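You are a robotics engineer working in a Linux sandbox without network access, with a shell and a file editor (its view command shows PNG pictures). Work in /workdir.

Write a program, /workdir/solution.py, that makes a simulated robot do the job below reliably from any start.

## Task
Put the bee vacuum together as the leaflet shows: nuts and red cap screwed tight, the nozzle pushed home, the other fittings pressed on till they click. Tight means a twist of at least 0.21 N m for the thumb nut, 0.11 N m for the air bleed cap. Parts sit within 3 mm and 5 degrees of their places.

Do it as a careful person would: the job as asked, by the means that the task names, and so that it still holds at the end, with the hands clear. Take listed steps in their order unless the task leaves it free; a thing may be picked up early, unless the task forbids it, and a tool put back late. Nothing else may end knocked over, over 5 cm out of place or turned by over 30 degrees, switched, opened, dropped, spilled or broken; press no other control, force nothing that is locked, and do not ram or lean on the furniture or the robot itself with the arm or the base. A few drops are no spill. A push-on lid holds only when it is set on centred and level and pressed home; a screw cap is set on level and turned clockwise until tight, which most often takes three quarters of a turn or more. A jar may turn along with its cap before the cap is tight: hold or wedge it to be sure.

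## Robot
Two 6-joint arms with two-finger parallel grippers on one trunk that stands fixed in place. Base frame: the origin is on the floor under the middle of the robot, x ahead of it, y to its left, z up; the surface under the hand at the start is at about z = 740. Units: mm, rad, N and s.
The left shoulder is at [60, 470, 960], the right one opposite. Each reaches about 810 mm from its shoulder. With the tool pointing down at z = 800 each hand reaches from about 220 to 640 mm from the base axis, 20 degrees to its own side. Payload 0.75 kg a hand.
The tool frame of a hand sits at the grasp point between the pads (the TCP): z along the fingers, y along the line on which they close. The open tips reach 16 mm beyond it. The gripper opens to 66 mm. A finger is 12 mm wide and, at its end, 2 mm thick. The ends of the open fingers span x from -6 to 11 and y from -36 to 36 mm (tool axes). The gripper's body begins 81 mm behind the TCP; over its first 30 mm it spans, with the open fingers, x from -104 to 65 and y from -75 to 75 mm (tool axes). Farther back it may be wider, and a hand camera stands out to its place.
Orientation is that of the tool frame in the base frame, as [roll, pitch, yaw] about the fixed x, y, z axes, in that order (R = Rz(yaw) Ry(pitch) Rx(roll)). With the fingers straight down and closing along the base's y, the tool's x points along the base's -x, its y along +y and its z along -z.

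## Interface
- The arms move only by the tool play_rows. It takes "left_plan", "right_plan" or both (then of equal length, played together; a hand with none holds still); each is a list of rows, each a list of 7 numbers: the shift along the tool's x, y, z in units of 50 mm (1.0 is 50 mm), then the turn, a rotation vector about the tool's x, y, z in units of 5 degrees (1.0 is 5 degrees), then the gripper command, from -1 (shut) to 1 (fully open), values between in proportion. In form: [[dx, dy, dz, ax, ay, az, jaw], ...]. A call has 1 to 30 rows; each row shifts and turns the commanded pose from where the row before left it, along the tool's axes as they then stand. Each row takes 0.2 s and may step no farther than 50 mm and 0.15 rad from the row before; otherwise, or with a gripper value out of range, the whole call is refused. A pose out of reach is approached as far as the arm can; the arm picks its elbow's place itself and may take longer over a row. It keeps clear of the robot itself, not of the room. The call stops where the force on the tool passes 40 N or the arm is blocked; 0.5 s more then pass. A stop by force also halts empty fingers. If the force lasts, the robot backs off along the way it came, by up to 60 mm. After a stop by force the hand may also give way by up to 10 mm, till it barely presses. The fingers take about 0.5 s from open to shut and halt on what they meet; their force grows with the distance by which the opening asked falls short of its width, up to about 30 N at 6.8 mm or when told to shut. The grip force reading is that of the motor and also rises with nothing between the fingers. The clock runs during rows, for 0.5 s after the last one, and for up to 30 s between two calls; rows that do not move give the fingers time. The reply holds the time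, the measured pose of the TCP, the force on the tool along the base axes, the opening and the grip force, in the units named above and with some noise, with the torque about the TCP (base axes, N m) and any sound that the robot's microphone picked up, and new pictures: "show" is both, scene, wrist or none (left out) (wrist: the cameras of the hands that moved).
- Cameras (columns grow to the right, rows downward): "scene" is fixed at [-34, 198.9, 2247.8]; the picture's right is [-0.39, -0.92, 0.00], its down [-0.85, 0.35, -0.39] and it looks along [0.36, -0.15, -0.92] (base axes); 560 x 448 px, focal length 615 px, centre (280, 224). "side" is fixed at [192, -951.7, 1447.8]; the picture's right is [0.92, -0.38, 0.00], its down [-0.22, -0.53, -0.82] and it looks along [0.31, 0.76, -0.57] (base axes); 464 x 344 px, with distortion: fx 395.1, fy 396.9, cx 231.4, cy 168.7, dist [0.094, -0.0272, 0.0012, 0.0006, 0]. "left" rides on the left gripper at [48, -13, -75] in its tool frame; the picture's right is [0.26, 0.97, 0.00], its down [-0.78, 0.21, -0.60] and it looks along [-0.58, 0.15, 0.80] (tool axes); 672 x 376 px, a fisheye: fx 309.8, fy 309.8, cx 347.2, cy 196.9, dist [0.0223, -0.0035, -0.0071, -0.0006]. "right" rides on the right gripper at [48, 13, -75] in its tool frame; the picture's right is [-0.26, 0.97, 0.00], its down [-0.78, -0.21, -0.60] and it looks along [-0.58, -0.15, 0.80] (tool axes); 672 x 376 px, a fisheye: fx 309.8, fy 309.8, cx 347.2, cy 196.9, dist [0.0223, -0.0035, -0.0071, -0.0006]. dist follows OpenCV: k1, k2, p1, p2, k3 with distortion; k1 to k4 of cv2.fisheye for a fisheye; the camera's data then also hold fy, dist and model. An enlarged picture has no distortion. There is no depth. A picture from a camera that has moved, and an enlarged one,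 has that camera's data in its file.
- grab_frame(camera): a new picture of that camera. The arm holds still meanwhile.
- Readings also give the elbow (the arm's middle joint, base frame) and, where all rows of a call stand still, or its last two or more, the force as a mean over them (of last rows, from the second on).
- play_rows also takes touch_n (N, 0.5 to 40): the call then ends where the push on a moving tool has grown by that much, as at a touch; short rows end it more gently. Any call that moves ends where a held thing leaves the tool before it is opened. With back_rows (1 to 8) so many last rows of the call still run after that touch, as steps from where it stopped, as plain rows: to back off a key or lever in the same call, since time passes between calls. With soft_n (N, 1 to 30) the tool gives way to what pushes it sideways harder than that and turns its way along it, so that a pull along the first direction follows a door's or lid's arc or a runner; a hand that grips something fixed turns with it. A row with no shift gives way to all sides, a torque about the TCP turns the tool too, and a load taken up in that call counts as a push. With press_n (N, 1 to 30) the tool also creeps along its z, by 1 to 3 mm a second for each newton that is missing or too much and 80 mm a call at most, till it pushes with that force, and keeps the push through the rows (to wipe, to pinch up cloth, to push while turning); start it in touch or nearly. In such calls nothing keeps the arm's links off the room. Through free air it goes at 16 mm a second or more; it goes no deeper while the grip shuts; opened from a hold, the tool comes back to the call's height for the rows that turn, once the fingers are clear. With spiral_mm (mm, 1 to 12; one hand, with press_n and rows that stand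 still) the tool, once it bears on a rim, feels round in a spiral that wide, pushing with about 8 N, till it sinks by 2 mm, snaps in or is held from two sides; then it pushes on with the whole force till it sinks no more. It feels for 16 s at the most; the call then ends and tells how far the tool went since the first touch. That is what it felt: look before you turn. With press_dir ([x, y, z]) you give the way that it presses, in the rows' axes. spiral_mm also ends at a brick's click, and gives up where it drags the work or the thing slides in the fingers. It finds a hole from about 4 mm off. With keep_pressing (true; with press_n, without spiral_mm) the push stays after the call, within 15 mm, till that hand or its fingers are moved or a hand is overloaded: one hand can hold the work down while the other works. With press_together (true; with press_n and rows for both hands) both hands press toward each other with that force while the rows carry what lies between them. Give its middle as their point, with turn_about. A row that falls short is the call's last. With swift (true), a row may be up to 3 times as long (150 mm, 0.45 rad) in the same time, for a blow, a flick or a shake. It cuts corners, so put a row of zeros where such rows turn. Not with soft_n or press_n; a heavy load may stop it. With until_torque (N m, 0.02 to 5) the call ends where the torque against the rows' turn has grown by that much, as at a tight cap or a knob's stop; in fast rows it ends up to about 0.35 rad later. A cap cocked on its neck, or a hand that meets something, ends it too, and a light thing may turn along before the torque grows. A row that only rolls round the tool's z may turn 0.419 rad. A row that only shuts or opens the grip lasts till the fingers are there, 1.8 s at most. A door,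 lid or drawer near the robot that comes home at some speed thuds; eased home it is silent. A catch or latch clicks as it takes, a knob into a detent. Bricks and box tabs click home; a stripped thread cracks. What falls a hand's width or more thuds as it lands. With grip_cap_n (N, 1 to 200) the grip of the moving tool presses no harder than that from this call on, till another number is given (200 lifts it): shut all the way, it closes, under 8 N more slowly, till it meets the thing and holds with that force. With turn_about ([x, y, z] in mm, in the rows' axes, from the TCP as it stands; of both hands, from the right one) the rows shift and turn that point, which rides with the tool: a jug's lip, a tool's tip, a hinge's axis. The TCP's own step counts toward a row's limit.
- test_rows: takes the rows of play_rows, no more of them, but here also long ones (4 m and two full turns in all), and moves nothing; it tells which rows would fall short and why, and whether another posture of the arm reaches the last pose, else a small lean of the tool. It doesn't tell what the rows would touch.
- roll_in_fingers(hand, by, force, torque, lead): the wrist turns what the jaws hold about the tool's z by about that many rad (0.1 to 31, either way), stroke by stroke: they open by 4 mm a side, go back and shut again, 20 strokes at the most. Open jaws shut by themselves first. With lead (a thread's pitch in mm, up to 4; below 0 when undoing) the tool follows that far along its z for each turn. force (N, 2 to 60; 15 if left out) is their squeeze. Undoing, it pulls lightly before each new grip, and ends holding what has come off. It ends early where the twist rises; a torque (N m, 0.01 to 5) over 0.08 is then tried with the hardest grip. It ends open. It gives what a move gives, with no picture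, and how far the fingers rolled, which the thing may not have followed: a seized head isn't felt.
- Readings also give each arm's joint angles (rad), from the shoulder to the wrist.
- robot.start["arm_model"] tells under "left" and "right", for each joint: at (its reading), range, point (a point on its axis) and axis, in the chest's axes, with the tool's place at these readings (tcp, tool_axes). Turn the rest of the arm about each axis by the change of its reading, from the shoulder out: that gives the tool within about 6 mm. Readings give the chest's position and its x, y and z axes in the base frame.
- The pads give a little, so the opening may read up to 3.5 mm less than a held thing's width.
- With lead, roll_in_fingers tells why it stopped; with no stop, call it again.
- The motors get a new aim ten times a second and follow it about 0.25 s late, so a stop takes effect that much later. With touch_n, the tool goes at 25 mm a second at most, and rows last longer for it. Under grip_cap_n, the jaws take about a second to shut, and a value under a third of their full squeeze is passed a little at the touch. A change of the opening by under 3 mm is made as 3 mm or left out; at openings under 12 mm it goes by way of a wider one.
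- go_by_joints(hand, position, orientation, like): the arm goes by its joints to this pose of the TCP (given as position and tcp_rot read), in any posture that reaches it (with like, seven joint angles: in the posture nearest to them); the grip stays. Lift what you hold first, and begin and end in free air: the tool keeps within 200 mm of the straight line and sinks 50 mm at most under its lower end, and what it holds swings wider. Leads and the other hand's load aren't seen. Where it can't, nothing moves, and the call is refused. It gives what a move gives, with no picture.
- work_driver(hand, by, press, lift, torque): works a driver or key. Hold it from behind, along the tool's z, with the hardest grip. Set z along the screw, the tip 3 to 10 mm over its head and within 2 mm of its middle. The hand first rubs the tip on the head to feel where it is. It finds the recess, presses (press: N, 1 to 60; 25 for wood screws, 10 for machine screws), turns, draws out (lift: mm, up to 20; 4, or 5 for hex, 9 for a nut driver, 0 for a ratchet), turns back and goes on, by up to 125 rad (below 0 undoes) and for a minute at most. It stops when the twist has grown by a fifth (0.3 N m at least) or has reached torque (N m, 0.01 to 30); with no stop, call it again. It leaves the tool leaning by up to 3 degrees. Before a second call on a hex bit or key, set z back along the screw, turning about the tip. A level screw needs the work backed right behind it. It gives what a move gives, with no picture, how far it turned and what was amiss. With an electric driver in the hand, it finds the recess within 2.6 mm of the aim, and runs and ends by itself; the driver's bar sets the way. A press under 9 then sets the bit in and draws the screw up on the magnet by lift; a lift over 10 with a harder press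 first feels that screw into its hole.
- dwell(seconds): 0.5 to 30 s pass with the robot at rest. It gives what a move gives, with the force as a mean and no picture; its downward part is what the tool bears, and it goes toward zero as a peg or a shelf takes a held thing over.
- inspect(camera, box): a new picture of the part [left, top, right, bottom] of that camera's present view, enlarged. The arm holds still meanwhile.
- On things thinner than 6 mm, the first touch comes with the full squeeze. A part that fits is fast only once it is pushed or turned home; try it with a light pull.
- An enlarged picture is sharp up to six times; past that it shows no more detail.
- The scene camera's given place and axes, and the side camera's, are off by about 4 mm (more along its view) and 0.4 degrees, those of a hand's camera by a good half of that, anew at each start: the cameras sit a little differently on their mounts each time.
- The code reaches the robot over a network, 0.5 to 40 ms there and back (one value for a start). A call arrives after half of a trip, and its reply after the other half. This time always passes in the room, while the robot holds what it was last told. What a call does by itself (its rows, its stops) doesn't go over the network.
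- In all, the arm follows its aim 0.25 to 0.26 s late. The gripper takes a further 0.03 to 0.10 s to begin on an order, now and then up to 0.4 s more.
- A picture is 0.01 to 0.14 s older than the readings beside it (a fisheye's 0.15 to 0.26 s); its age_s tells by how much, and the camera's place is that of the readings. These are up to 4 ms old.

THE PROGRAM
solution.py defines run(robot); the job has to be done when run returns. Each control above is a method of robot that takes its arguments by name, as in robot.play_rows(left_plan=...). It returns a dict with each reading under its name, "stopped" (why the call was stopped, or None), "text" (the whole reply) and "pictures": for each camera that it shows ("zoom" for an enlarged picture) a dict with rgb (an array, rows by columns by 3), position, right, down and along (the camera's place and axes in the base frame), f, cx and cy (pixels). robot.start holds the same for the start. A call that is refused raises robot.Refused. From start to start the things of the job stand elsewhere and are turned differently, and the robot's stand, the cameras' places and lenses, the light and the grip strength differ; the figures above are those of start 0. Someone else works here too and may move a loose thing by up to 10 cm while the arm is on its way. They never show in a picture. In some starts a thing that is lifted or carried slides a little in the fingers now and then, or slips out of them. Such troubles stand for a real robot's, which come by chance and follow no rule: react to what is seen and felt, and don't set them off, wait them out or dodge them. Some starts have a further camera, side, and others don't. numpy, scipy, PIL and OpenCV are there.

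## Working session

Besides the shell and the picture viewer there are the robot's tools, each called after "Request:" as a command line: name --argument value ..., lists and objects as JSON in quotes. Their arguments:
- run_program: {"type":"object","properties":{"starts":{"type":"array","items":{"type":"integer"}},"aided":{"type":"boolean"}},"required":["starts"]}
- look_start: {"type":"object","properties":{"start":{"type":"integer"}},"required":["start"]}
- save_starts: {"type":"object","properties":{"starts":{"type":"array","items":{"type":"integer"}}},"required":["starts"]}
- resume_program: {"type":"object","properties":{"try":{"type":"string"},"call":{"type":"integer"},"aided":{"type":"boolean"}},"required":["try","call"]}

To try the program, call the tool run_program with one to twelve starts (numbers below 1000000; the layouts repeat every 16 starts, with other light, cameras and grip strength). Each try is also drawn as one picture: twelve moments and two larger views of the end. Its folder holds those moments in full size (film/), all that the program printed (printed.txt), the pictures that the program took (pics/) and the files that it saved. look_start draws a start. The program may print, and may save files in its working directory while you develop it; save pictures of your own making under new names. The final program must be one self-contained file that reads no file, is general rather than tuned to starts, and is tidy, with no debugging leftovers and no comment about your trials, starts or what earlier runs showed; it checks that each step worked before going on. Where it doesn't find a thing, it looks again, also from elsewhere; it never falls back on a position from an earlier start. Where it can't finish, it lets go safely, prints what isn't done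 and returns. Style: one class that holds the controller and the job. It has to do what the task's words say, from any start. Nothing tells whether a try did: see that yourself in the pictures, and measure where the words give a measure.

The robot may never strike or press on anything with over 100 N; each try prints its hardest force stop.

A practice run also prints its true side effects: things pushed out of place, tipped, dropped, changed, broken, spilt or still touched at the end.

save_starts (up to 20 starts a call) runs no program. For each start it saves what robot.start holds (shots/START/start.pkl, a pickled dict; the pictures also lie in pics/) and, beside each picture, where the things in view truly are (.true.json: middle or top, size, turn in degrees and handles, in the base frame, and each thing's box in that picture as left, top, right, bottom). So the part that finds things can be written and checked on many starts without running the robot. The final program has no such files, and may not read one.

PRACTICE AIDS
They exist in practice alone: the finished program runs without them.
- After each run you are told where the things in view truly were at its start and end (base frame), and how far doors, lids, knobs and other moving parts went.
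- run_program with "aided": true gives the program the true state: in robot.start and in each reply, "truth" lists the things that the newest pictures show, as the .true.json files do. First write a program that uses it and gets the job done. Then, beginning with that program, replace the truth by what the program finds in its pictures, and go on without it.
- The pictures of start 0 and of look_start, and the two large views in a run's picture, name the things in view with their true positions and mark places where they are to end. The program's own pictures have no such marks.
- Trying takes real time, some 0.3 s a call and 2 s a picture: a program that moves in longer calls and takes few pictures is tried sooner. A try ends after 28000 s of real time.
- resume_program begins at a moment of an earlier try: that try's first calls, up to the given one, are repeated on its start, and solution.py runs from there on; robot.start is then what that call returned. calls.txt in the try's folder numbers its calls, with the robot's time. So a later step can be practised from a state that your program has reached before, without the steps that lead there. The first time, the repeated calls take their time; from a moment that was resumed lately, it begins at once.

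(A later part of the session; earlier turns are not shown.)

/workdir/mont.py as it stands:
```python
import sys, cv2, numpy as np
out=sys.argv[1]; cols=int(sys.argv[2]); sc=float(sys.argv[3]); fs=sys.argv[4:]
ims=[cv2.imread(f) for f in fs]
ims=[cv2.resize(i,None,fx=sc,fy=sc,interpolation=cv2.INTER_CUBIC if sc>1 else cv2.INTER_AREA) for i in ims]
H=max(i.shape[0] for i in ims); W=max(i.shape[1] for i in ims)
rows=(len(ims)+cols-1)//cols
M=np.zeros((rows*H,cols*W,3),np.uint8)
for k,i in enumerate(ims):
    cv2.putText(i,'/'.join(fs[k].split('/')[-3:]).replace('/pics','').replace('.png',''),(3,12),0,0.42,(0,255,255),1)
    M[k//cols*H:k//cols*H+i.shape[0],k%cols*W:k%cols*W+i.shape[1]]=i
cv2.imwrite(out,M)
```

View /workdir/v/a.png

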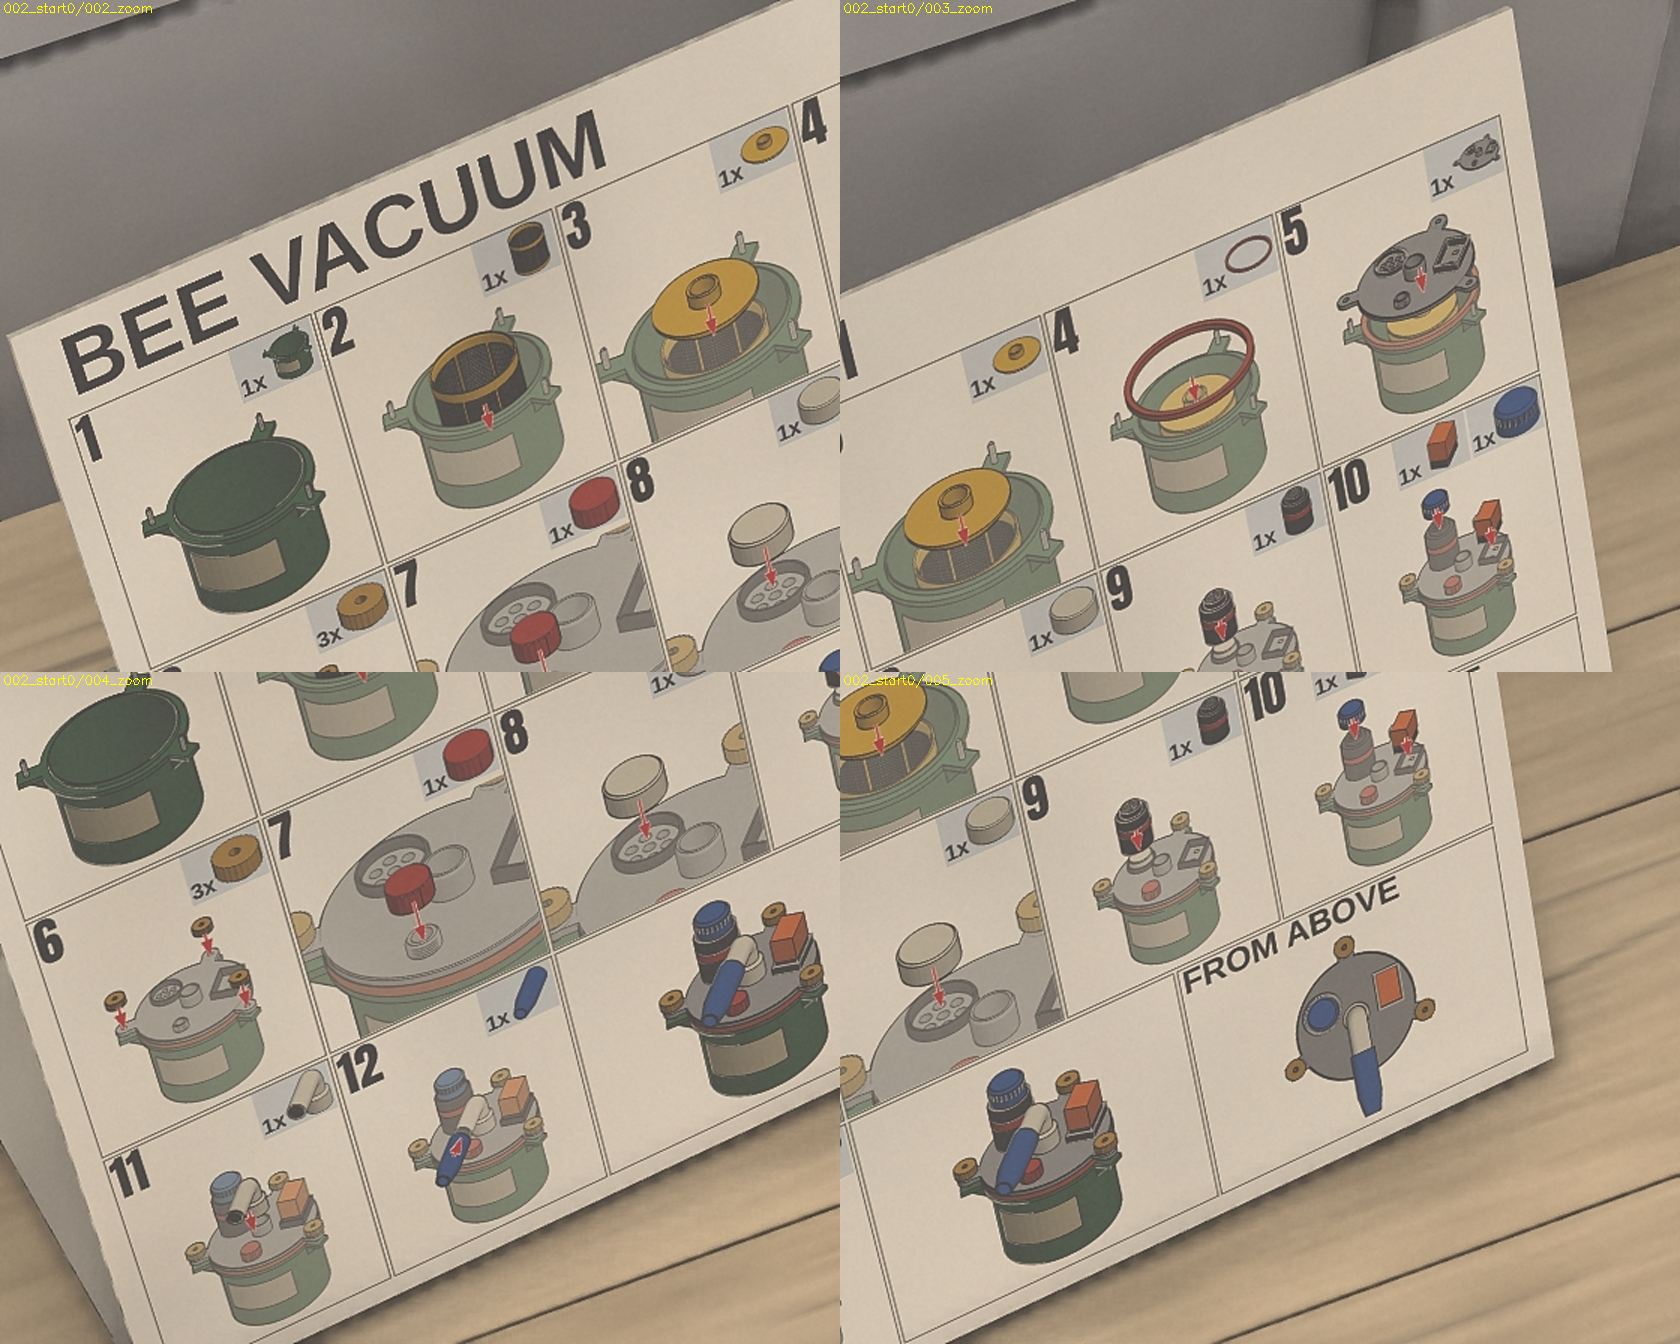

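View /workdir/v/b.png

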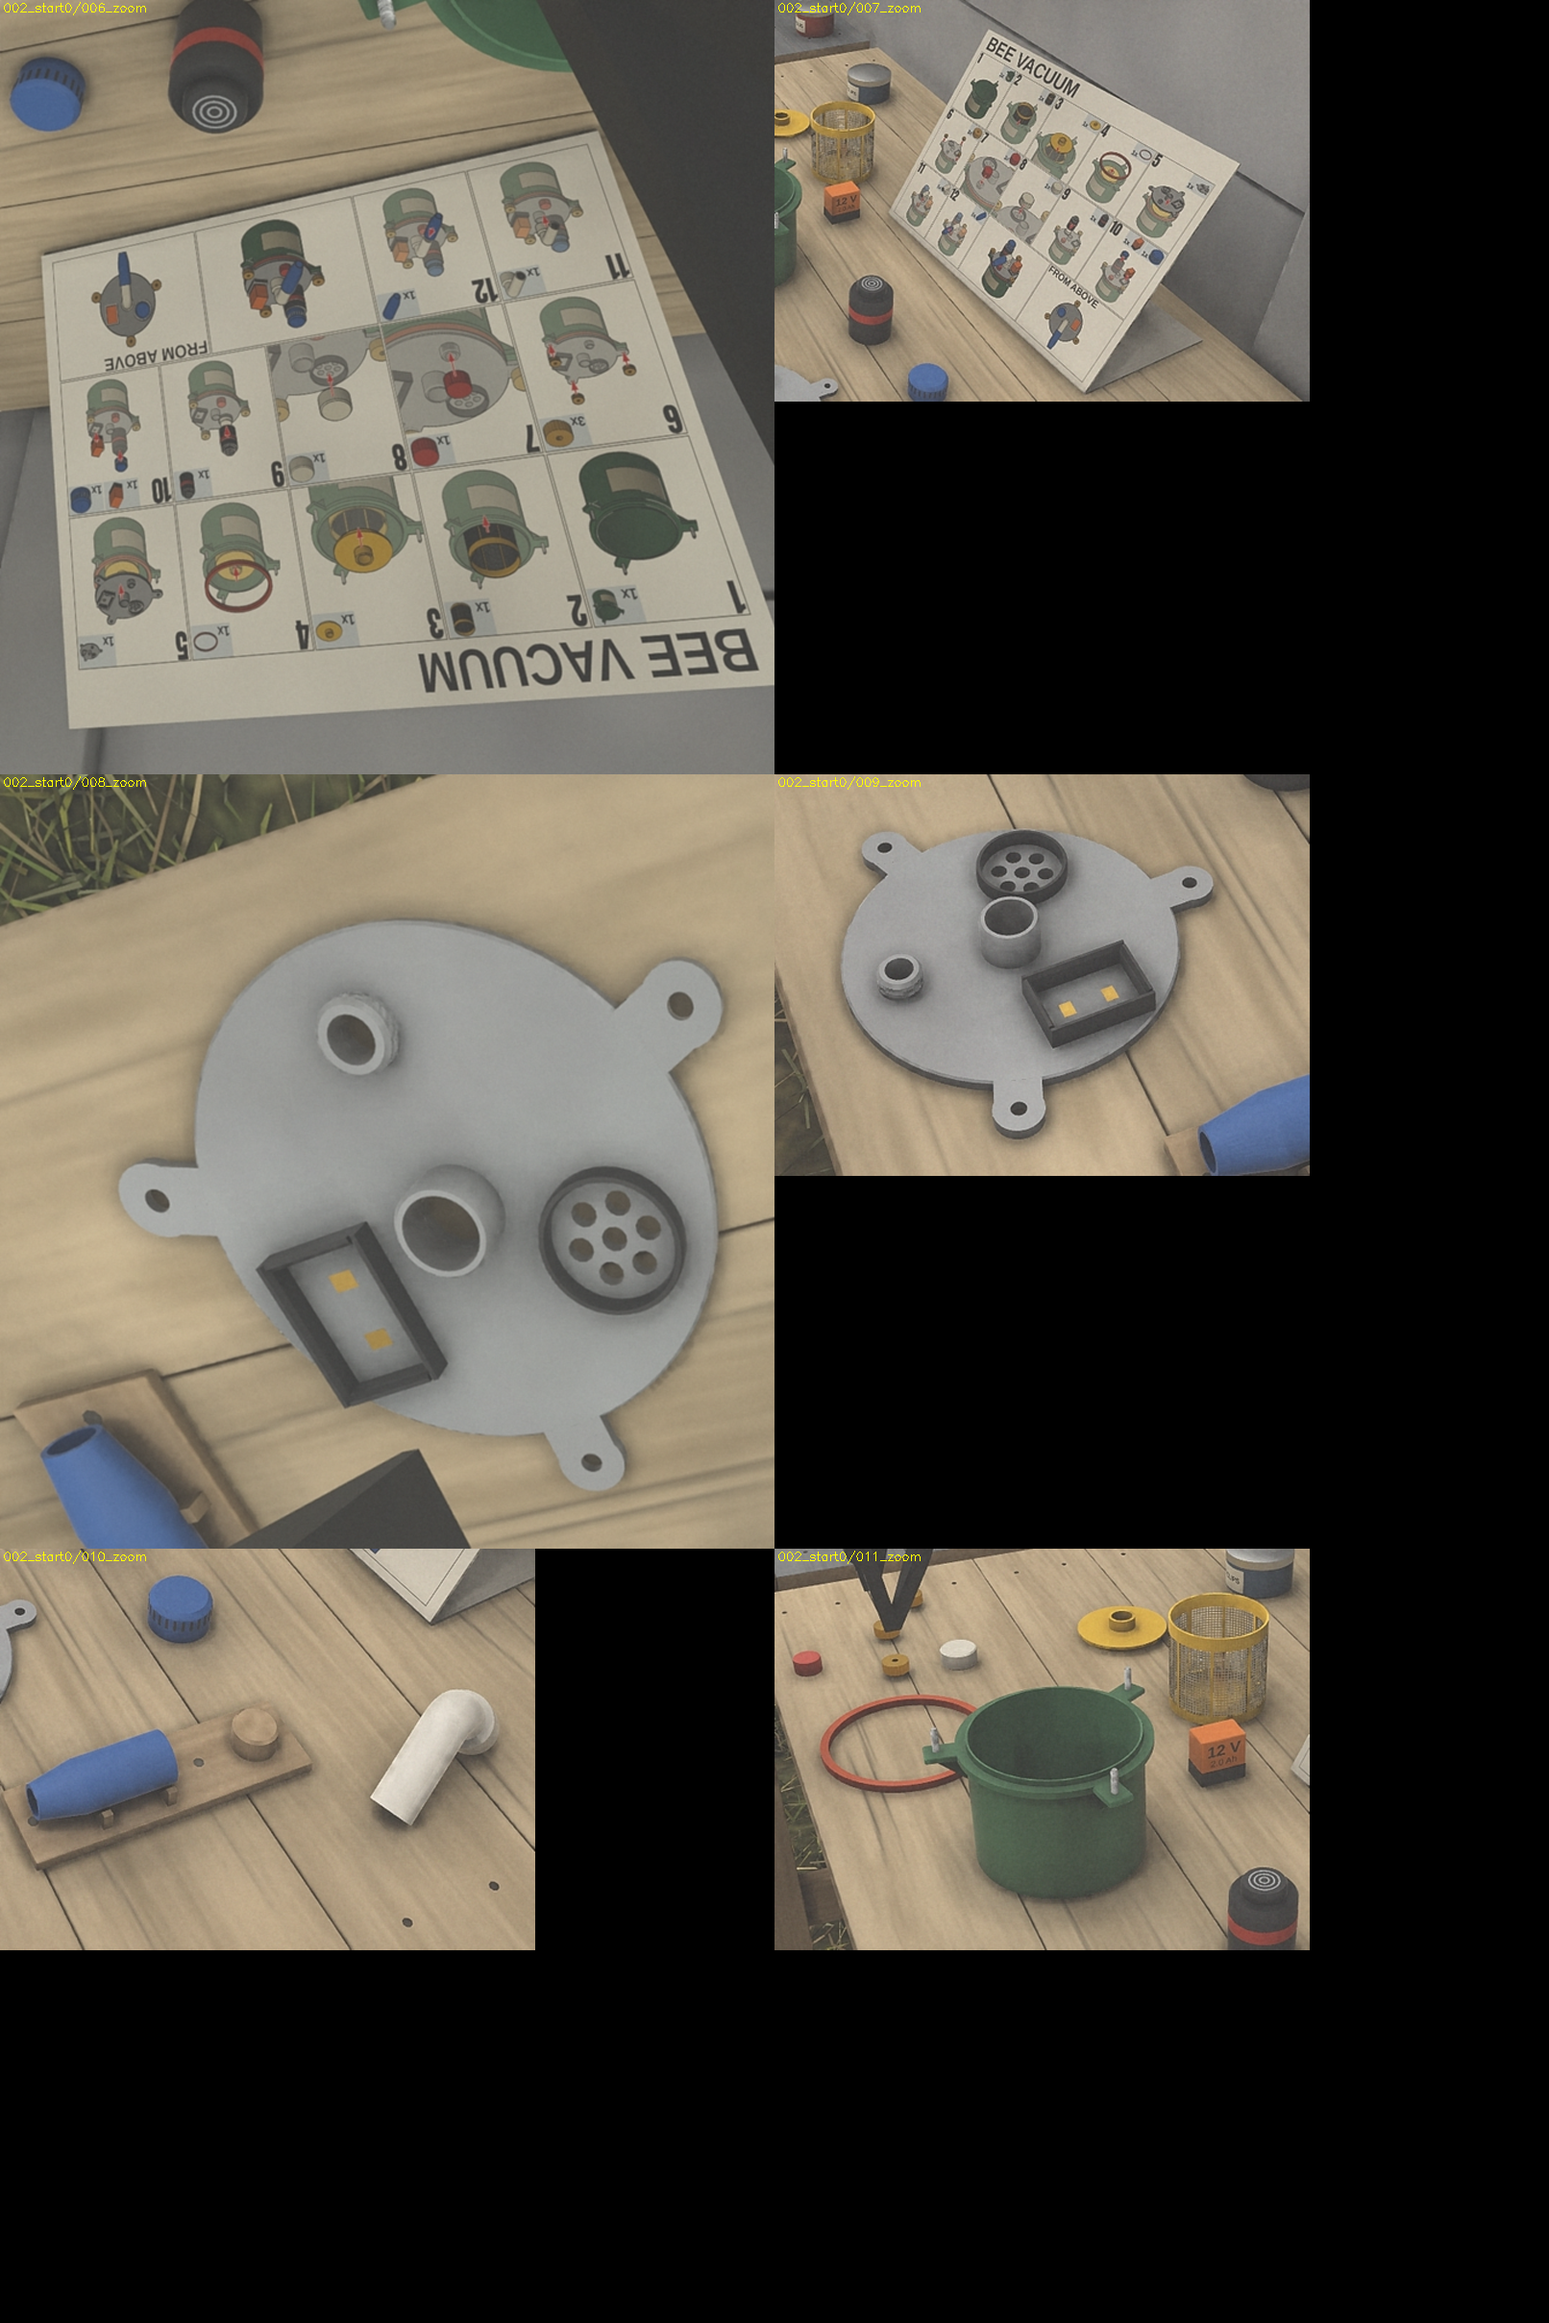

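View /workdir/runs/002_start0/film.png

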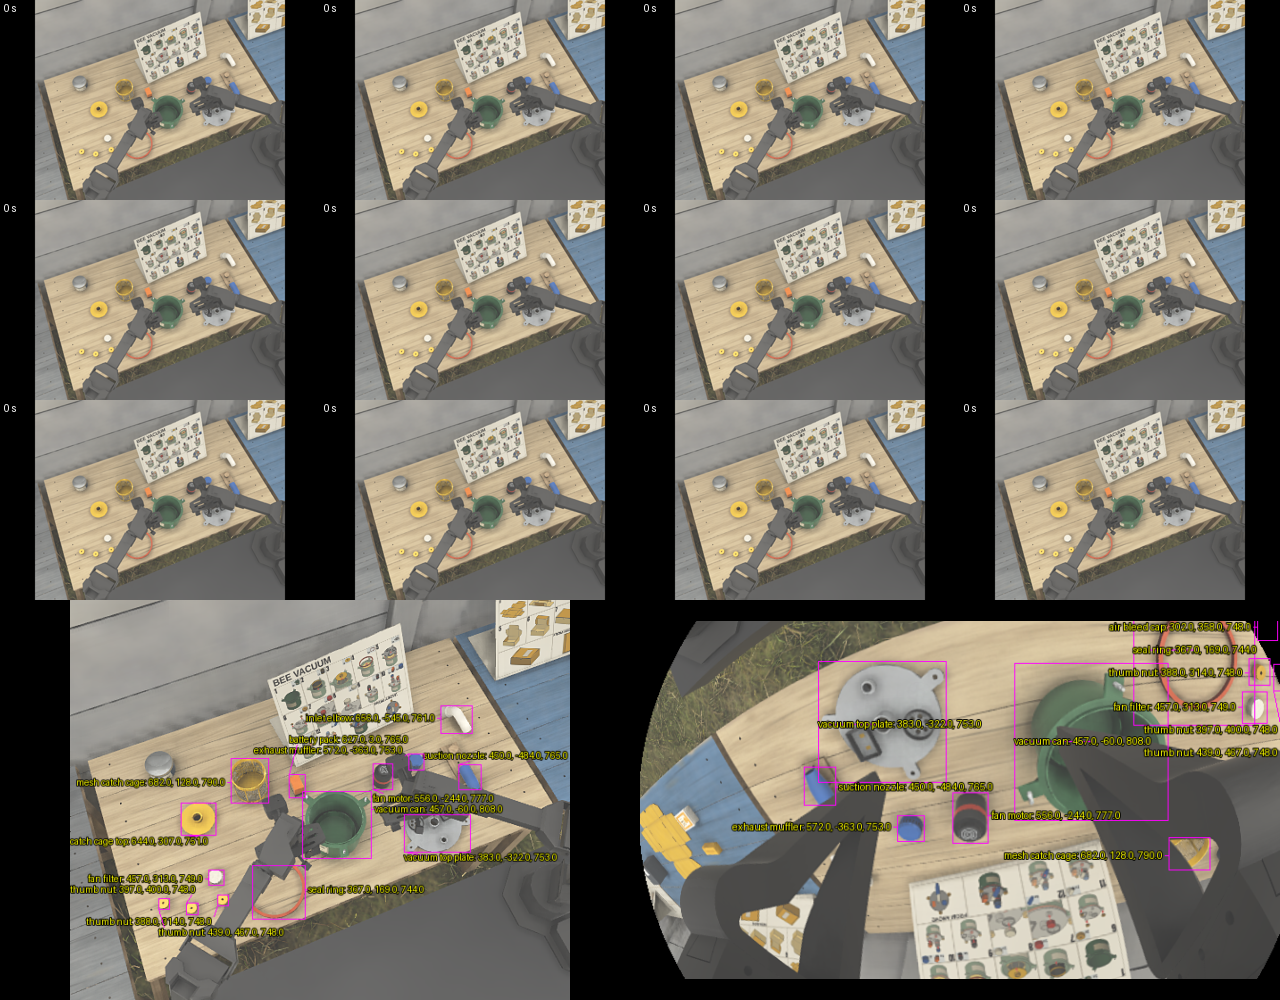

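```bash
cd /workdir; python3 - <<'E'
import json,glob,pickle
T={}
for s in range(16):
    d={}
    for f in glob.glob(f'shots/{s}/pics/*.true.json'):
        for t in json.load(open(f))['things']:
            d[(t['name'],tuple(t['centre']))]=t
    T[s]=d
    st=pickle.load(open(f'shots/{s}/start.pkl','rb'))
    print(s,list(st['pictures']),st['left_position'],st['right_position'],st['chest position'],st['chest axes'][0], st['pictures']['scene']['position'], st['pictures']['scene']['f'],st['pictures']['scene']['rgb'].shape)
names=sorted({k[0] for d in T.values() for k in d})
for n in names:
    print(n)
    for s in range(16):
        print('  ',s,' | '.join(f"{[int(x) for x in t['centre']]} {t['yaw']:.0f} t{t['tilt']}"+(f" {t['size']}" if s<3 else '') for k,t in T[s].items() if k[0]==n))
E
python3 mont.py v/a.png 4 0.85 $(for s in 0 1 2 3 4 5 6 7 8 9 10 11 12 13 14 15; do echo shots/$s/pics/000_scene.png; done)
```

```text
0 ['scene', 'right', 'left', 'side'] [335.2, 110.5, 1032.4] [311.9, -165.5, 1073.0] [0.1, 0.0, 959.9] [1.0, 0.0004, 0.0] [ -34.   198.9 2247.8] 615.4 (448, 560, 3)
1 ['scene', 'right', 'left', 'side'] [342.6, 85.1, 1037.9] [389.5, -299.7, 1050.4] [-0.0, -0.1, 959.9] [1.0, 0.0, 0.0] [ -18.3 -480.2 2212.1] 548.0 (448, 560, 3)
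2 ['scene', 'right', 'left', 'side'] [317.9, 152.8, 1016.4] [275.6, -85.1, 1055.0] [-0.1, -0.1, 960.0] [1.0, 0.0, 0.0] [ -49.3  -14.  2234. ] 596.2 (448, 560, 3)
3 ['scene', 'right', 'left', 'side'] [342.3, 85.1, 985.0] [387.3, -317.3, 1013.5] [0.3, 0.1, 960.0] [1.0, 0.0, 0.0] [ -29.7 -366.6 2266.1] 550.0 (448, 560, 3)
4 ['scene', 'right', 'left', 'side'] [349.1, 45.9, 1010.6] [362.6, -355.9, 1066.5] [-0.1, -0.1, 960.1] [1.0, 0.0, 0.0] [-140.7 -227.1 2256.2] 615.4 (448, 560, 3)
5 ['scene', 'right', 'left', 'side'] [316.2, 158.5, 1051.3] [338.9, -96.7, 1009.9] [0.1, -0.1, 960.0] [1.0, 0.0, 0.0] [ 135.4  -61.9 1968.2] 481.8 (448, 560, 3)
6 ['scene', 'right', 'left', 'side'] [351.6, 225.8, 1045.3] [328.3, -128.9, 1011.7] [0.1, 0.1, 960.0] [1.0, 0.0, 0.0] [  -6.8 -383.  2235.9] 582.9 (448, 560, 3)
7 ['scene', 'right', 'left', 'side'] [342.1, 85.1, 985.1] [309.2, -170.2, 1083.9] [-0.1, 0.1, 960.0] [1.0, 0.0004, 0.0] [ 146.5  238.9 1928.3] 409.2 (448, 560, 3)
8 ['scene', 'right', 'left', 'side'] [284.6, 48.0, 1060.0] [406.9, -275.5, 1022.6] [-0.1, 0.1, 960.1] [1.0, 0.0, 0.0] [ 118.6   91.5 1901.7] 461.8 (448, 560, 3)
9 ['scene', 'right', 'left', 'side'] [302.8, 182.7, 1086.5] [285.8, -40.4, 1061.5] [0.0, -0.1, 960.1] [1.0, 0.0, 0.0] [ 174.3  378.4 1891.5] 486.6 (448, 560, 3)
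10 ['scene', 'right', 'left', 'side'] [339.7, 94.7, 1032.6] [304.2, -179.9, 1101.1] [-0.1, 0.2, 960.0] [1.0, 0.0004, 0.0] [  28.2  -62.  1936.6] 437.5 (448, 560, 3)
11 ['scene', 'right', 'left', 'side'] [304.3, 179.5, 1104.2] [274.1, -88.4, 1059.1] [0.1, -0.0, 959.8] [1.0, 0.0, 0.0] [ 504.4  211.6 1939.9] 474.6 (448, 560, 3)
12 ['scene', 'right', 'left', 'side'] [338.4, 99.4, 985.2] [311.3, -167.1, 1099.4] [0.1, 0.1, 960.0] [1.0, 0.0004, 0.0] [ 2.0000e+00 -1.8430e+02  2.2864e+03] 613.0 (448, 560, 3)
13 ['scene', 'right', 'left', 'side'] [340.0, 92.5, 984.7] [325.4, -135.3, 1033.5] [-0.1, 0.1, 960.1] [1.0, 0.0, 0.0] [ 759.5 -177.8 1881.2] 443.8 (448, 560, 3)
14 ['scene', 'right', 'left', 'side'] [278.2, 75.4, 1055.7] [307.3, -174.3, 1095.9] [0.1, 0.1, 959.9] [1.0, 0.0004, 0.0] [-8.0000e-01 -8.1700e+01  2.2261e+03] 584.1 (448, 560, 3)
15 ['scene', 'right', 'left', 'side'] [280.9, 66.2, 1044.9] [316.3, -156.7, 1037.4] [0.1, 0.0, 960.2] [1.0, 0.0, 0.0] [  20.4  -75.8 2207.9] 615.4 (448, 560, 3)
air bleed cap
   0 [302, 358, 748] 124 t0 [29.0, 29.0, 16.0]
   1 [666, 136, 748] -65 t0 [29.0, 29.0, 16.0]
   2 [379, 626, 748] 18 t0 [29.0, 29.0, 16.0]
   3 [479, 174, 748] 9 t0
   4 [554, 350, 748] -16 t0
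   5 [531, 672, 748] -39 t0
   6 [432, 411, 748] 140 t0
   7 [370, 381, 748] -101 t0
   8 [540, 96, 748] -154 t0
   9 [427, 674, 748] -132 t0
   10 [253, 250, 748] 50 t0
   11 [536, 403, 748] 15 t0
   12 [367, 425, 748] -96 t0
   13 [354, 332, 748] 166 t0
   14 [589, 347, 748] -40 t0
   15 [584, 268, 748] -144 t0
battery pack
   0 [627, 3, 765] 91 t0 [30.0, 46.0, 50.0]
   1 [605, -671, 765] 29 t0 [30.0, 46.0, 50.0]
   2 [556, -247, 765] -176 t0 [30.0, 46.0, 50.0]
   3 [412, -764, 765] 144 t0
   4 [583, -134, 765] -6 t0
   5 [573, -90, 765] 178 t0
   6 [553, -339, 765] -65 t0
   7 [649, -221, 765] 15 t0
   8 [357, -550, 765] -168 t0
   9 [595, 137, 765] 150 t0
   10 [580, -75, 765] 47 t0
   11 [404, -451, 765] 171 t0
   12 [536, -355, 765] 110 t0
   13 [324, -618, 765] 14 t0
   14 [588, -389, 765] 146 t0
   15 [578, -272, 765] -93 t0
catch cage top
   0 [644, 307, 751] 71 t0 [100.0, 100.0, 22.0]
   1 [583, 240, 751] 173 t0 [100.0, 100.0, 22.0]
   2 [567, 405, 751] -101 t0 [100.0, 100.0, 22.0]
   3 [582, 177, 751] 160 t0
   4 [570, 236, 751] -72 t0
   5 [638, 438, 751] -59 t0
   6 [574, 350, 751] 57 t0
   7 [647, 229, 751] -21 t0
   8 [571, 206, 751] -107 t0
   9 [675, 400, 751] -175 t0
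   10 [540, 340, 751] -176 t0
   11 [549, 295, 751] -53 t0
   12 [532, 308, 751] 77 t0
   13 [613, 198, 751] -73 t0
   14 [716, 241, 751] -90 t0
   15 [570, 151, 751] -90 t0
exhaust muffler
   0 [572, -363, 753] -143 t0 [45.0, 45.0, 26.0]
   1 [657, -499, 753] -7 t0 [45.0, 45.0, 26.0]
   2 [426, -436, 753] -81 t0 [45.0, 45.0, 26.0]
   3 [655, -177, 753] 57 t0
   4 [356, -574, 753] -10 t0
   5 [427, -416, 753] 130 t0
   6 [461, -199, 753] -5 t0
   7 [574, -251, 753] 120 t0
   8 [631, -364, 753] -10 t0
   9 [288, -322, 753] 4 t0
   10 [568, -589, 753] 161 t0
   11 [583, -135, 753] 4 t0
   12 [567, -219, 753] 39 t0
   13 [558, -356, 753] 136 t0
   14 [672, -368, 753] -135 t0
   15 [631, -164, 753] -14 t0
fan filter
   0 [457, 313, 749] 53 t0 [39.0, 39.0, 18.0]
   1 [300, 205, 749] 29 t0 [39.0, 39.0, 18.0]
   2 [436, 494, 749] 36 t0 [39.0, 39.0, 18.0]
   3 [426, 331, 749] 5 t0
   4 [411, 303, 749] 109 t0
   5 [395, 588, 749] -158 t0
   6 [307, 335, 749] -96 t0
   7 [303, 422, 749] 35 t0
   8 [384, 215, 749] 120 t0
   9 [278, 495, 749] 77 t0
   10 [634, 236, 749] -31 t0
   11 [478, 542, 749] -29 t0
   12 [288, 320, 749] -69 t0
   13 [526, 351, 749] -157 t0
   14 [492, 310, 749] 174 t0
   15 [440, 260, 749] -53 t0
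fan motor
   0 [556, -244, 777] -42 t0 [54.0, 54.0, 75.0]
   1 [575, -411, 777] 168 t0 [54.0, 54.0, 75.0]
   2 [658, 6, 777] -77 t0 [54.0, 54.0, 75.0]
   3 [314, -644, 777] -18 t0
   4 [684, -578, 777] 127 t0
   5 [638, 118, 777] 76 t0
   6 [473, -287, 777] -133 t0
   7 [568, -143, 777] -136 t0
   8 [311, -198, 777] 152 t0
   9 [669, 284, 777] 85 t0
   10 [591, -277, 777] -1 t0
   11 [650, 62, 777] -155 t0
   12 [589, -75, 777] -146 t0
   13 [590, -111, 777] 145 t0
   14 [673, -98, 777] -158 t0
   15 [330, -115, 777] -125 t0
inlet elbow
   0 [656, -545, 761] -68 t37 [37.0, 94.0, 69.0]
   1 [588, -316, 761] 117 t37 [37.0, 94.0, 69.0]
   2 [316, -424, 761] -89 t37 [37.0, 94.0, 69.0]
   3 [628, -546, 761] 101 t37
   4 [524, -667, 761] 33 t37
   5 [557, -377, 761] 55 t37
   6 [476, -566, 761] -46 t37
   7 [618, -601, 761] -23 t37
   8 [476, -694, 761] 102 t37
   9 [548, -291, 757] 28 t99
   10 [528, -479, 769] -95 t21
   11 [534, -479, 761] 87 t37
   12 [544, -573, 761] 94 t37
   13 [551, -233, 757] 121 t98
   14 [556, -659, 761] -88 t37
   15 [598, -388, 761] -152 t37
mesh catch cage
   0 [682, 128, 790] 149 t0 [100.0, 100.0, 100.0]
   1 [671, -68, 790] 48 t0 [100.0, 100.0, 100.0]
   2 [711, 279, 790] -89 t0 [100.0, 100.0, 100.0]
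   3 [626, -27, 790] -9 t0
   4 [659, 71, 790] -175 t0
   5 [489, 317, 790] -89 t0
   6 [429, 201, 790] -70 t0
   7 [519, 63, 790] -98 t0
   8 [689, -37, 790] -8 t0
   9 [402, 536, 790] -98 t0
   10 [637, 90, 790] -167 t0
   11 [747, 196, 790] 134 t0
   12 [640, 67, 790] -4 t0
   13 [629, 52, 790] -113 t0
   14 [627, 107, 790] 1 t0
   15 [698, 74, 790] -168 t0
seal ring
   0 [367, 169, 744] -90 t0 [167.0, 167.0, 8.0]
   1 [368, 62, 744] -93 t0 [167.0, 167.0, 8.0]
   2 [378, 313, 744] -82 t0 [167.0, 167.0, 8.0]
   3 [409, 13, 744] -96 t0
   4 [392, 157, 744] -83 t0
   5 [326, 364, 744] -3 t0
   6 [255, 203, 744] -172 t0
   7 [329, 141, 744] -86 t0
   8 [387, 74, 744] -92 t0
   9 [399, 355, 744] -86 t0
   10 [399, 171, 744] -95 t0
   11 [374, 255, 744] -90 t0
   12 [332, 152, 744] -92 t0
   13 [324, 178, 744] -81 t0
   14 [455, 108, 744] -94 t0
   15 [418, 111, 744] -89 t0
suction nozzle
   0 [450, -484, 765] -90 t90 [34.0, 34.0, 90.0]
   1 [450, -584, 765] -90 t90 [34.0, 34.0, 90.0]
   2 [450, -334, 765] -90 t90 [34.0, 34.0, 90.0]
   3 [450, -634, 765] -90 t90
   4 [450, -534, 765] -90 t90
   5 [400, -284, 765] -90 t90
   6 [350, -434, 765] -90 t90
   7 [400, -534, 765] -90 t90
   8 [450, -584, 765] -90 t90
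   9 [400, -284, 765] -90 t90
   10 [400, -484, 765] -90 t90
   11 [450, -384, 765] -90 t90
   12 [400, -484, 765] -90 t90
   13 [400, -484, 765] -90 t90
   14 [500, -534, 765] -90 t90
   15 [450, -534, 765] -90 t90
thumb nut
   0 [388, 314, 748] 174 t0 [28.0, 27.0, 16.0] | [397, 400, 748] 158 t0 [28.0, 27.0, 16.0] | [439, 467, 748] 8 t0 [28.0, 27.0, 16.0]
   1 [427, 193, 748] 115 t0 [28.0, 27.0, 16.0] | [385, 272, 748] 22 t0 [28.0, 27.0, 16.0] | [357, 336, 748] 75 t0 [28.0, 27.0, 16.0]
   2 [563, 496, 748] 87 t0 [28.0, 27.0, 16.0] | [672, 461, 748] -142 t0 [28.0, 27.0, 16.0] | [545, 247, 748] -80 t0 [28.0, 27.0, 16.0]
   3 [409, 184, 748] 47 t0 | [321, 214, 748] -138 t0 | [307, 272, 748] -3 t0
   4 [527, 50, 748] 92 t0 | [456, 396, 748] -51 t0 | [268, 64, 748] -101 t0
   5 [440, 513, 748] 3 t0 | [615, 224, 748] 99 t0 | [242, 170, 748] -84 t0
   6 [292, -5, 748] 57 t0 | [369, 402, 748] 30 t0 | [365, 352, 748] 97 t0
   7 [345, 316, 748] -141 t0 | [398, 261, 748] 79 t0 | [500, 362, 748] -95 t0
   8 [476, 266, 748] 93 t0 | [373, 340, 748] 153 t0 | [598, 380, 748] 34 t0
   9 [249, 319, 748] -134 t0 | [558, 599, 748] -166 t0 | [544, 315, 748] -15 t0
   10 [371, 313, 748] -179 t0 | [272, -18, 748] -101 t0 | [316, 412, 748] 120 t0
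   11 [355, 397, 748] 78 t0 | [673, 332, 748] -24 t0 | [421, 465, 748] -58 t0
   12 [410, 361, 748] 57 t0 | [374, 513, 748] -99 t0 | [373, 303, 748] -124 t0
   13 [243, -64, 748] 130 t0 | [454, 201, 748] -158 t0 | [448, 405, 748] 73 t0
   14 [366, -96, 748] 12 t0 | [503, 247, 748] 8 t0 | [531, 383, 748] -157 t0
   15 [506, 291, 748] 78 t0 | [349, -22, 748] -95 t0 | [312, 272, 748] -9 t0
vacuum can
   0 [457, -60, 808] -169 t0 [212.0, 192.0, 136.0]
   1 [468, -159, 808] -88 t0 [212.0, 192.0, 136.0]
   2 [484, 67, 808] -91 t0 [212.0, 192.0, 136.0]
   3 [483, -210, 808] -90 t0
   4 [392, -127, 808] -173 t0
   5 [441, 139, 808] -89 t0
   6 [472, 0, 808] 92 t0
   7 [387, -129, 808] -86 t0
   8 [465, -160, 808] -87 t0
   9 [452, 141, 808] -88 t0
   10 [433, -60, 808] -90 t0
   11 [435, 29, 808] -172 t0
   12 [409, -63, 808] -93 t0
   13 [409, -70, 808] -69 t0
   14 [523, -136, 808] -92 t0
   15 [483, -110, 808] -90 t0
vacuum top plate
   0 [383, -322, 753] -87 t0 [207.0, 193.0, 26.0]
   1 [383, -423, 753] 77 t0 [207.0, 193.0, 26.0]
   2 [403, -174, 753] -86 t0 [207.0, 193.0, 26.0]
   3 [378, -470, 753] 93 t0
   4 [388, -362, 753] -87 t0
   5 [404, -108, 753] 6 t0
   6 [291, -288, 753] -89 t0
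   7 [334, -382, 753] -91 t0
   8 [412, -395, 753] 3 t0
   9 [413, -103, 753] 101 t0
   10 [379, -298, 753] -96 t0
   11 [427, -217, 753] -97 t0
   12 [353, -327, 753] -85 t0
   13 [347, -331, 753] -5 t0
   14 [431, -389, 753] -86 t0
   15 [378, -347, 753] -1 t0
```

View /workdir/v/a.png

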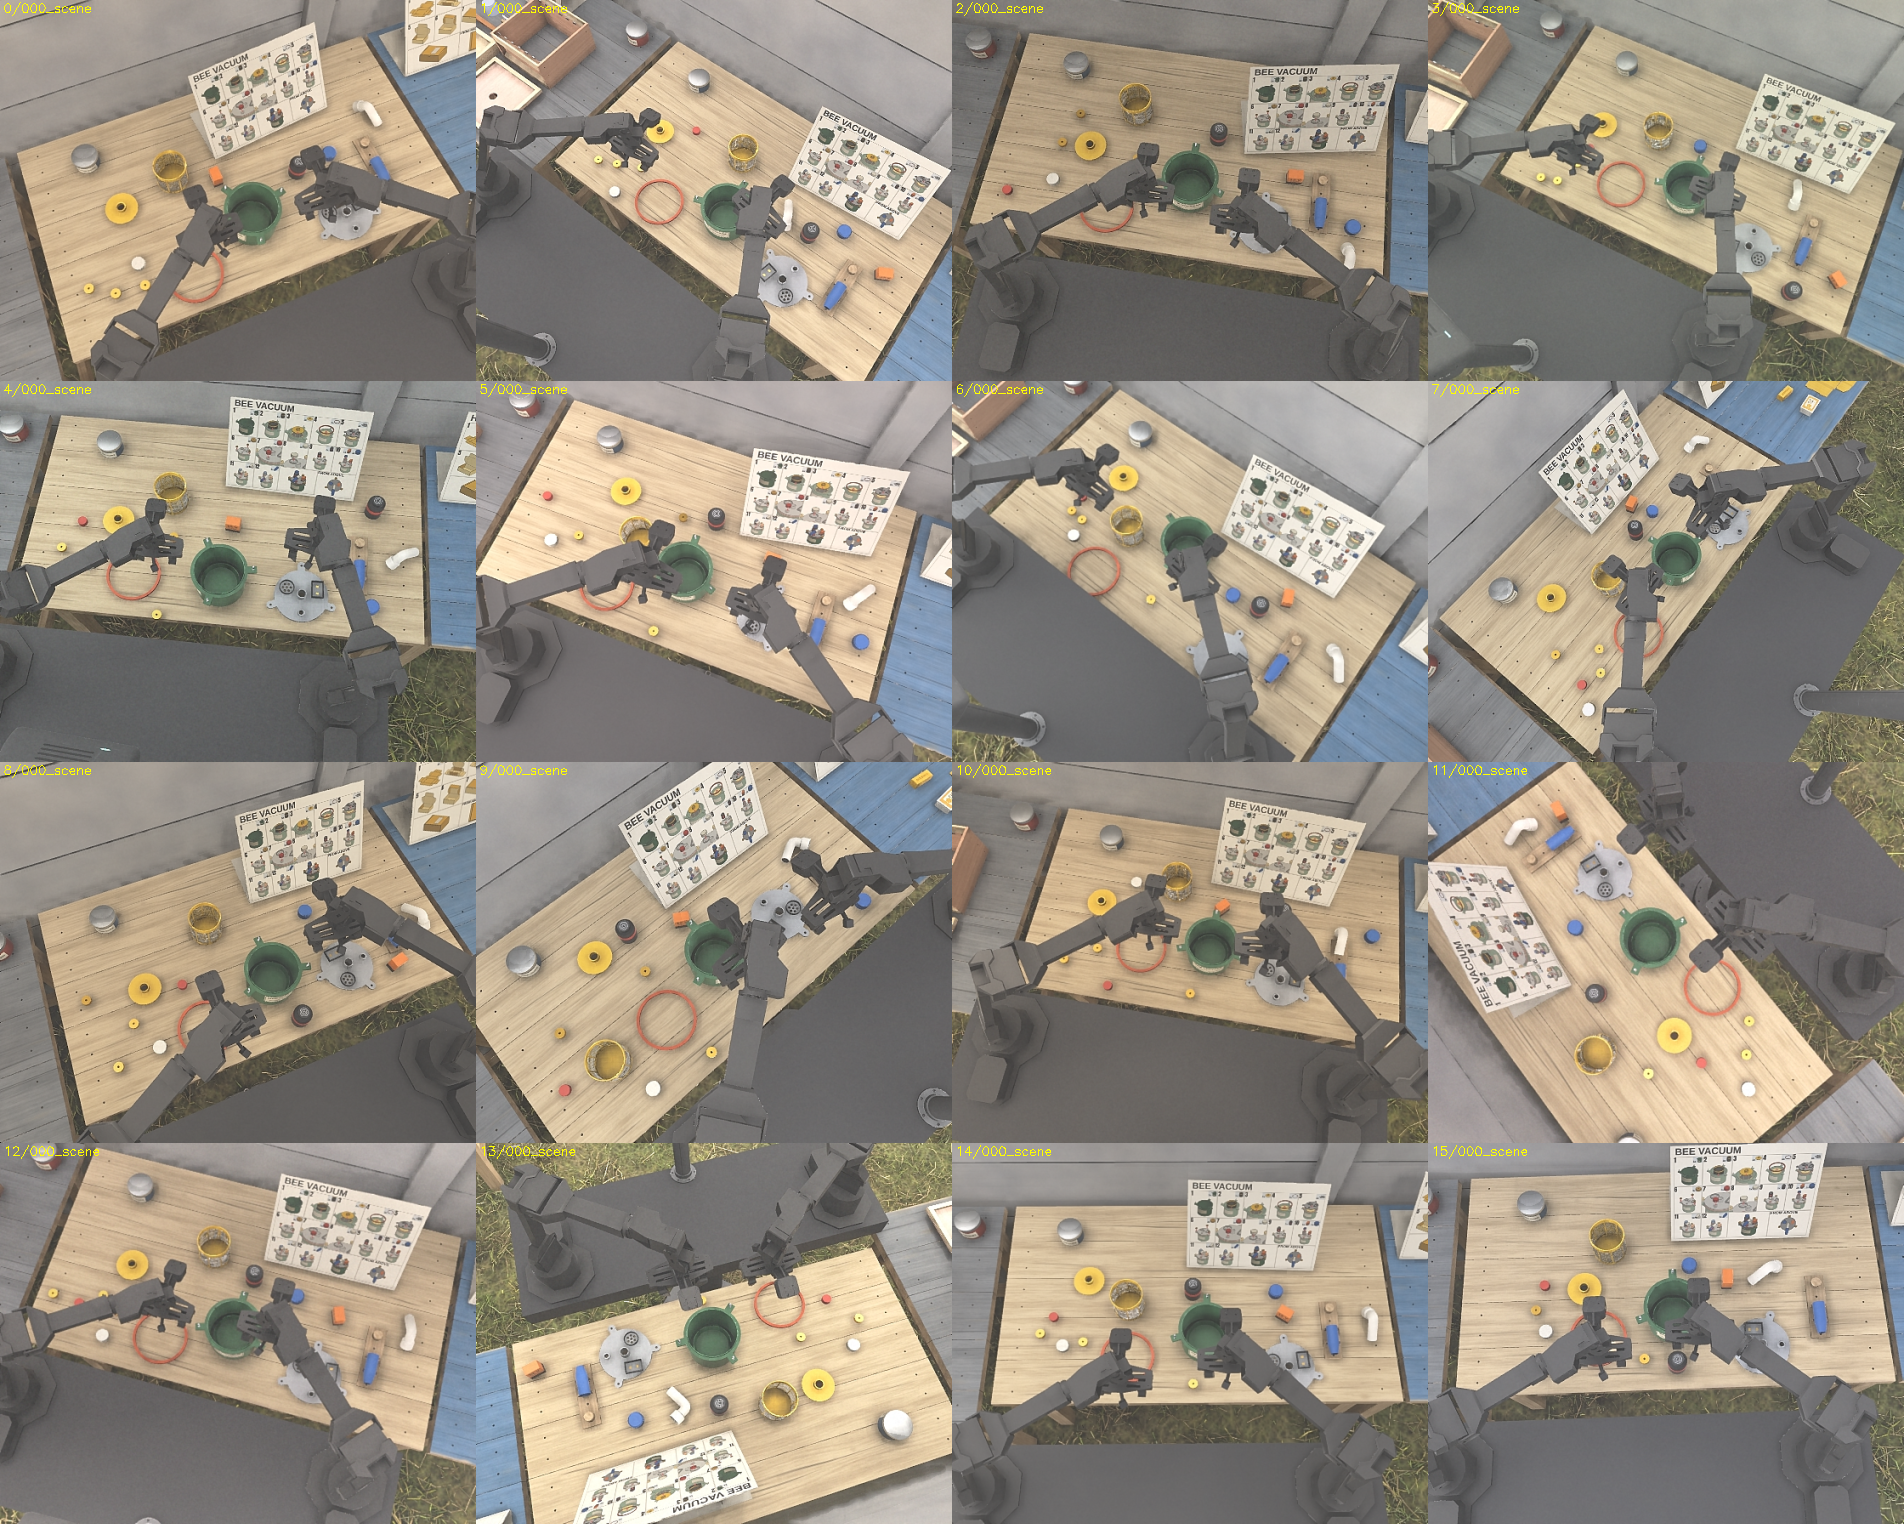

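```bash
cd /workdir
cat > solution.py <<'E'
import numpy as np, pickle, time, os
from scipy.spatial.transform import Rotation as Ro
def run(robot):
    print(os.getcwd(), os.path.exists('/workdir/mont.py'), os.cpu_count())
    s = robot.start
    t0=time.time()
    def show(tag,r,h='right'):
        print(tag, 'T',r['clock'],'real %.1f'%(time.time()-t0),r[h+'_position'],r[h+'_tcp_rot'],r[h+'_ft_force'],r[h+'_joint angles'],r['stopped'])
    show('start',s)
    r=robot.play_rows(right_plan=[[0,0,0,0,0,0,1]]*2); show('zero',r); print(r['text'])
    r=robot.play_rows(right_plan=[[0,0,0,0,0,0,1]]*2); show('zero',r)
    for ax in range(3):
      for sg in (1,-1):
        r=robot.play_rows(right_plan=[list(np.eye(6)[ax]*sg*0.4)+[1]]*2); show('big %d %d'%(ax,sg),r)
        r=robot.play_rows(right_plan=[[0,0,0,0,0,0,1]]*2); show('  zero',r)
    for ax in range(3):
      for sg in (1,-1):
        for k in range(6):
            r=robot.play_rows(right_plan=[list(np.eye(6)[ax]*sg*0.02)+[1]]); show('small %d %d'%(ax,sg),r)
    r=robot.go_by_joints(hand='right',position=[300,-500,1050],orientation=[3.1416,0,3.1416]); show('gbj',r); print(r['text'])
    r=robot.play_rows(right_plan=[[0,0,0,0,0,0,1]]*2); show('zero',r)
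    r=robot.test_rows(right_plan=[[-10,0,0,0,0,0,1]]); print(r)
    r=robot.grab_frame(camera='right'); print(r.keys(), 'real %.1f'%(time.time()-t0))
    r=robot.inspect(camera='right',box=[250,100,450,300]); print({k:v for k,v in r['pictures']['zoom'].items() if k!='rgb'}, r['pictures']['zoom']['rgb'].shape,'real %.1f'%(time.time()-t0))
    r=robot.inspect(camera='right',box=[100,0,600,376]); print({k:v for k,v in r['pictures']['zoom'].items() if k!='rgb'}, r['pictures']['zoom']['rgb'].shape,'real %.1f'%(time.time()-t0))
    r=robot.inspect(camera='right',box=[100,0,200,50]); print({k:v for k,v in r['pictures']['zoom'].items() if k!='rgb'}, r['pictures']['zoom']['rgb'].shape,'real %.1f'%(time.time()-t0))
    r=robot.grab_frame(camera='right'); print({k:v for k,v in r['pictures']['right'].items() if k!='rgb'})
E
```

```text
(no output)
```

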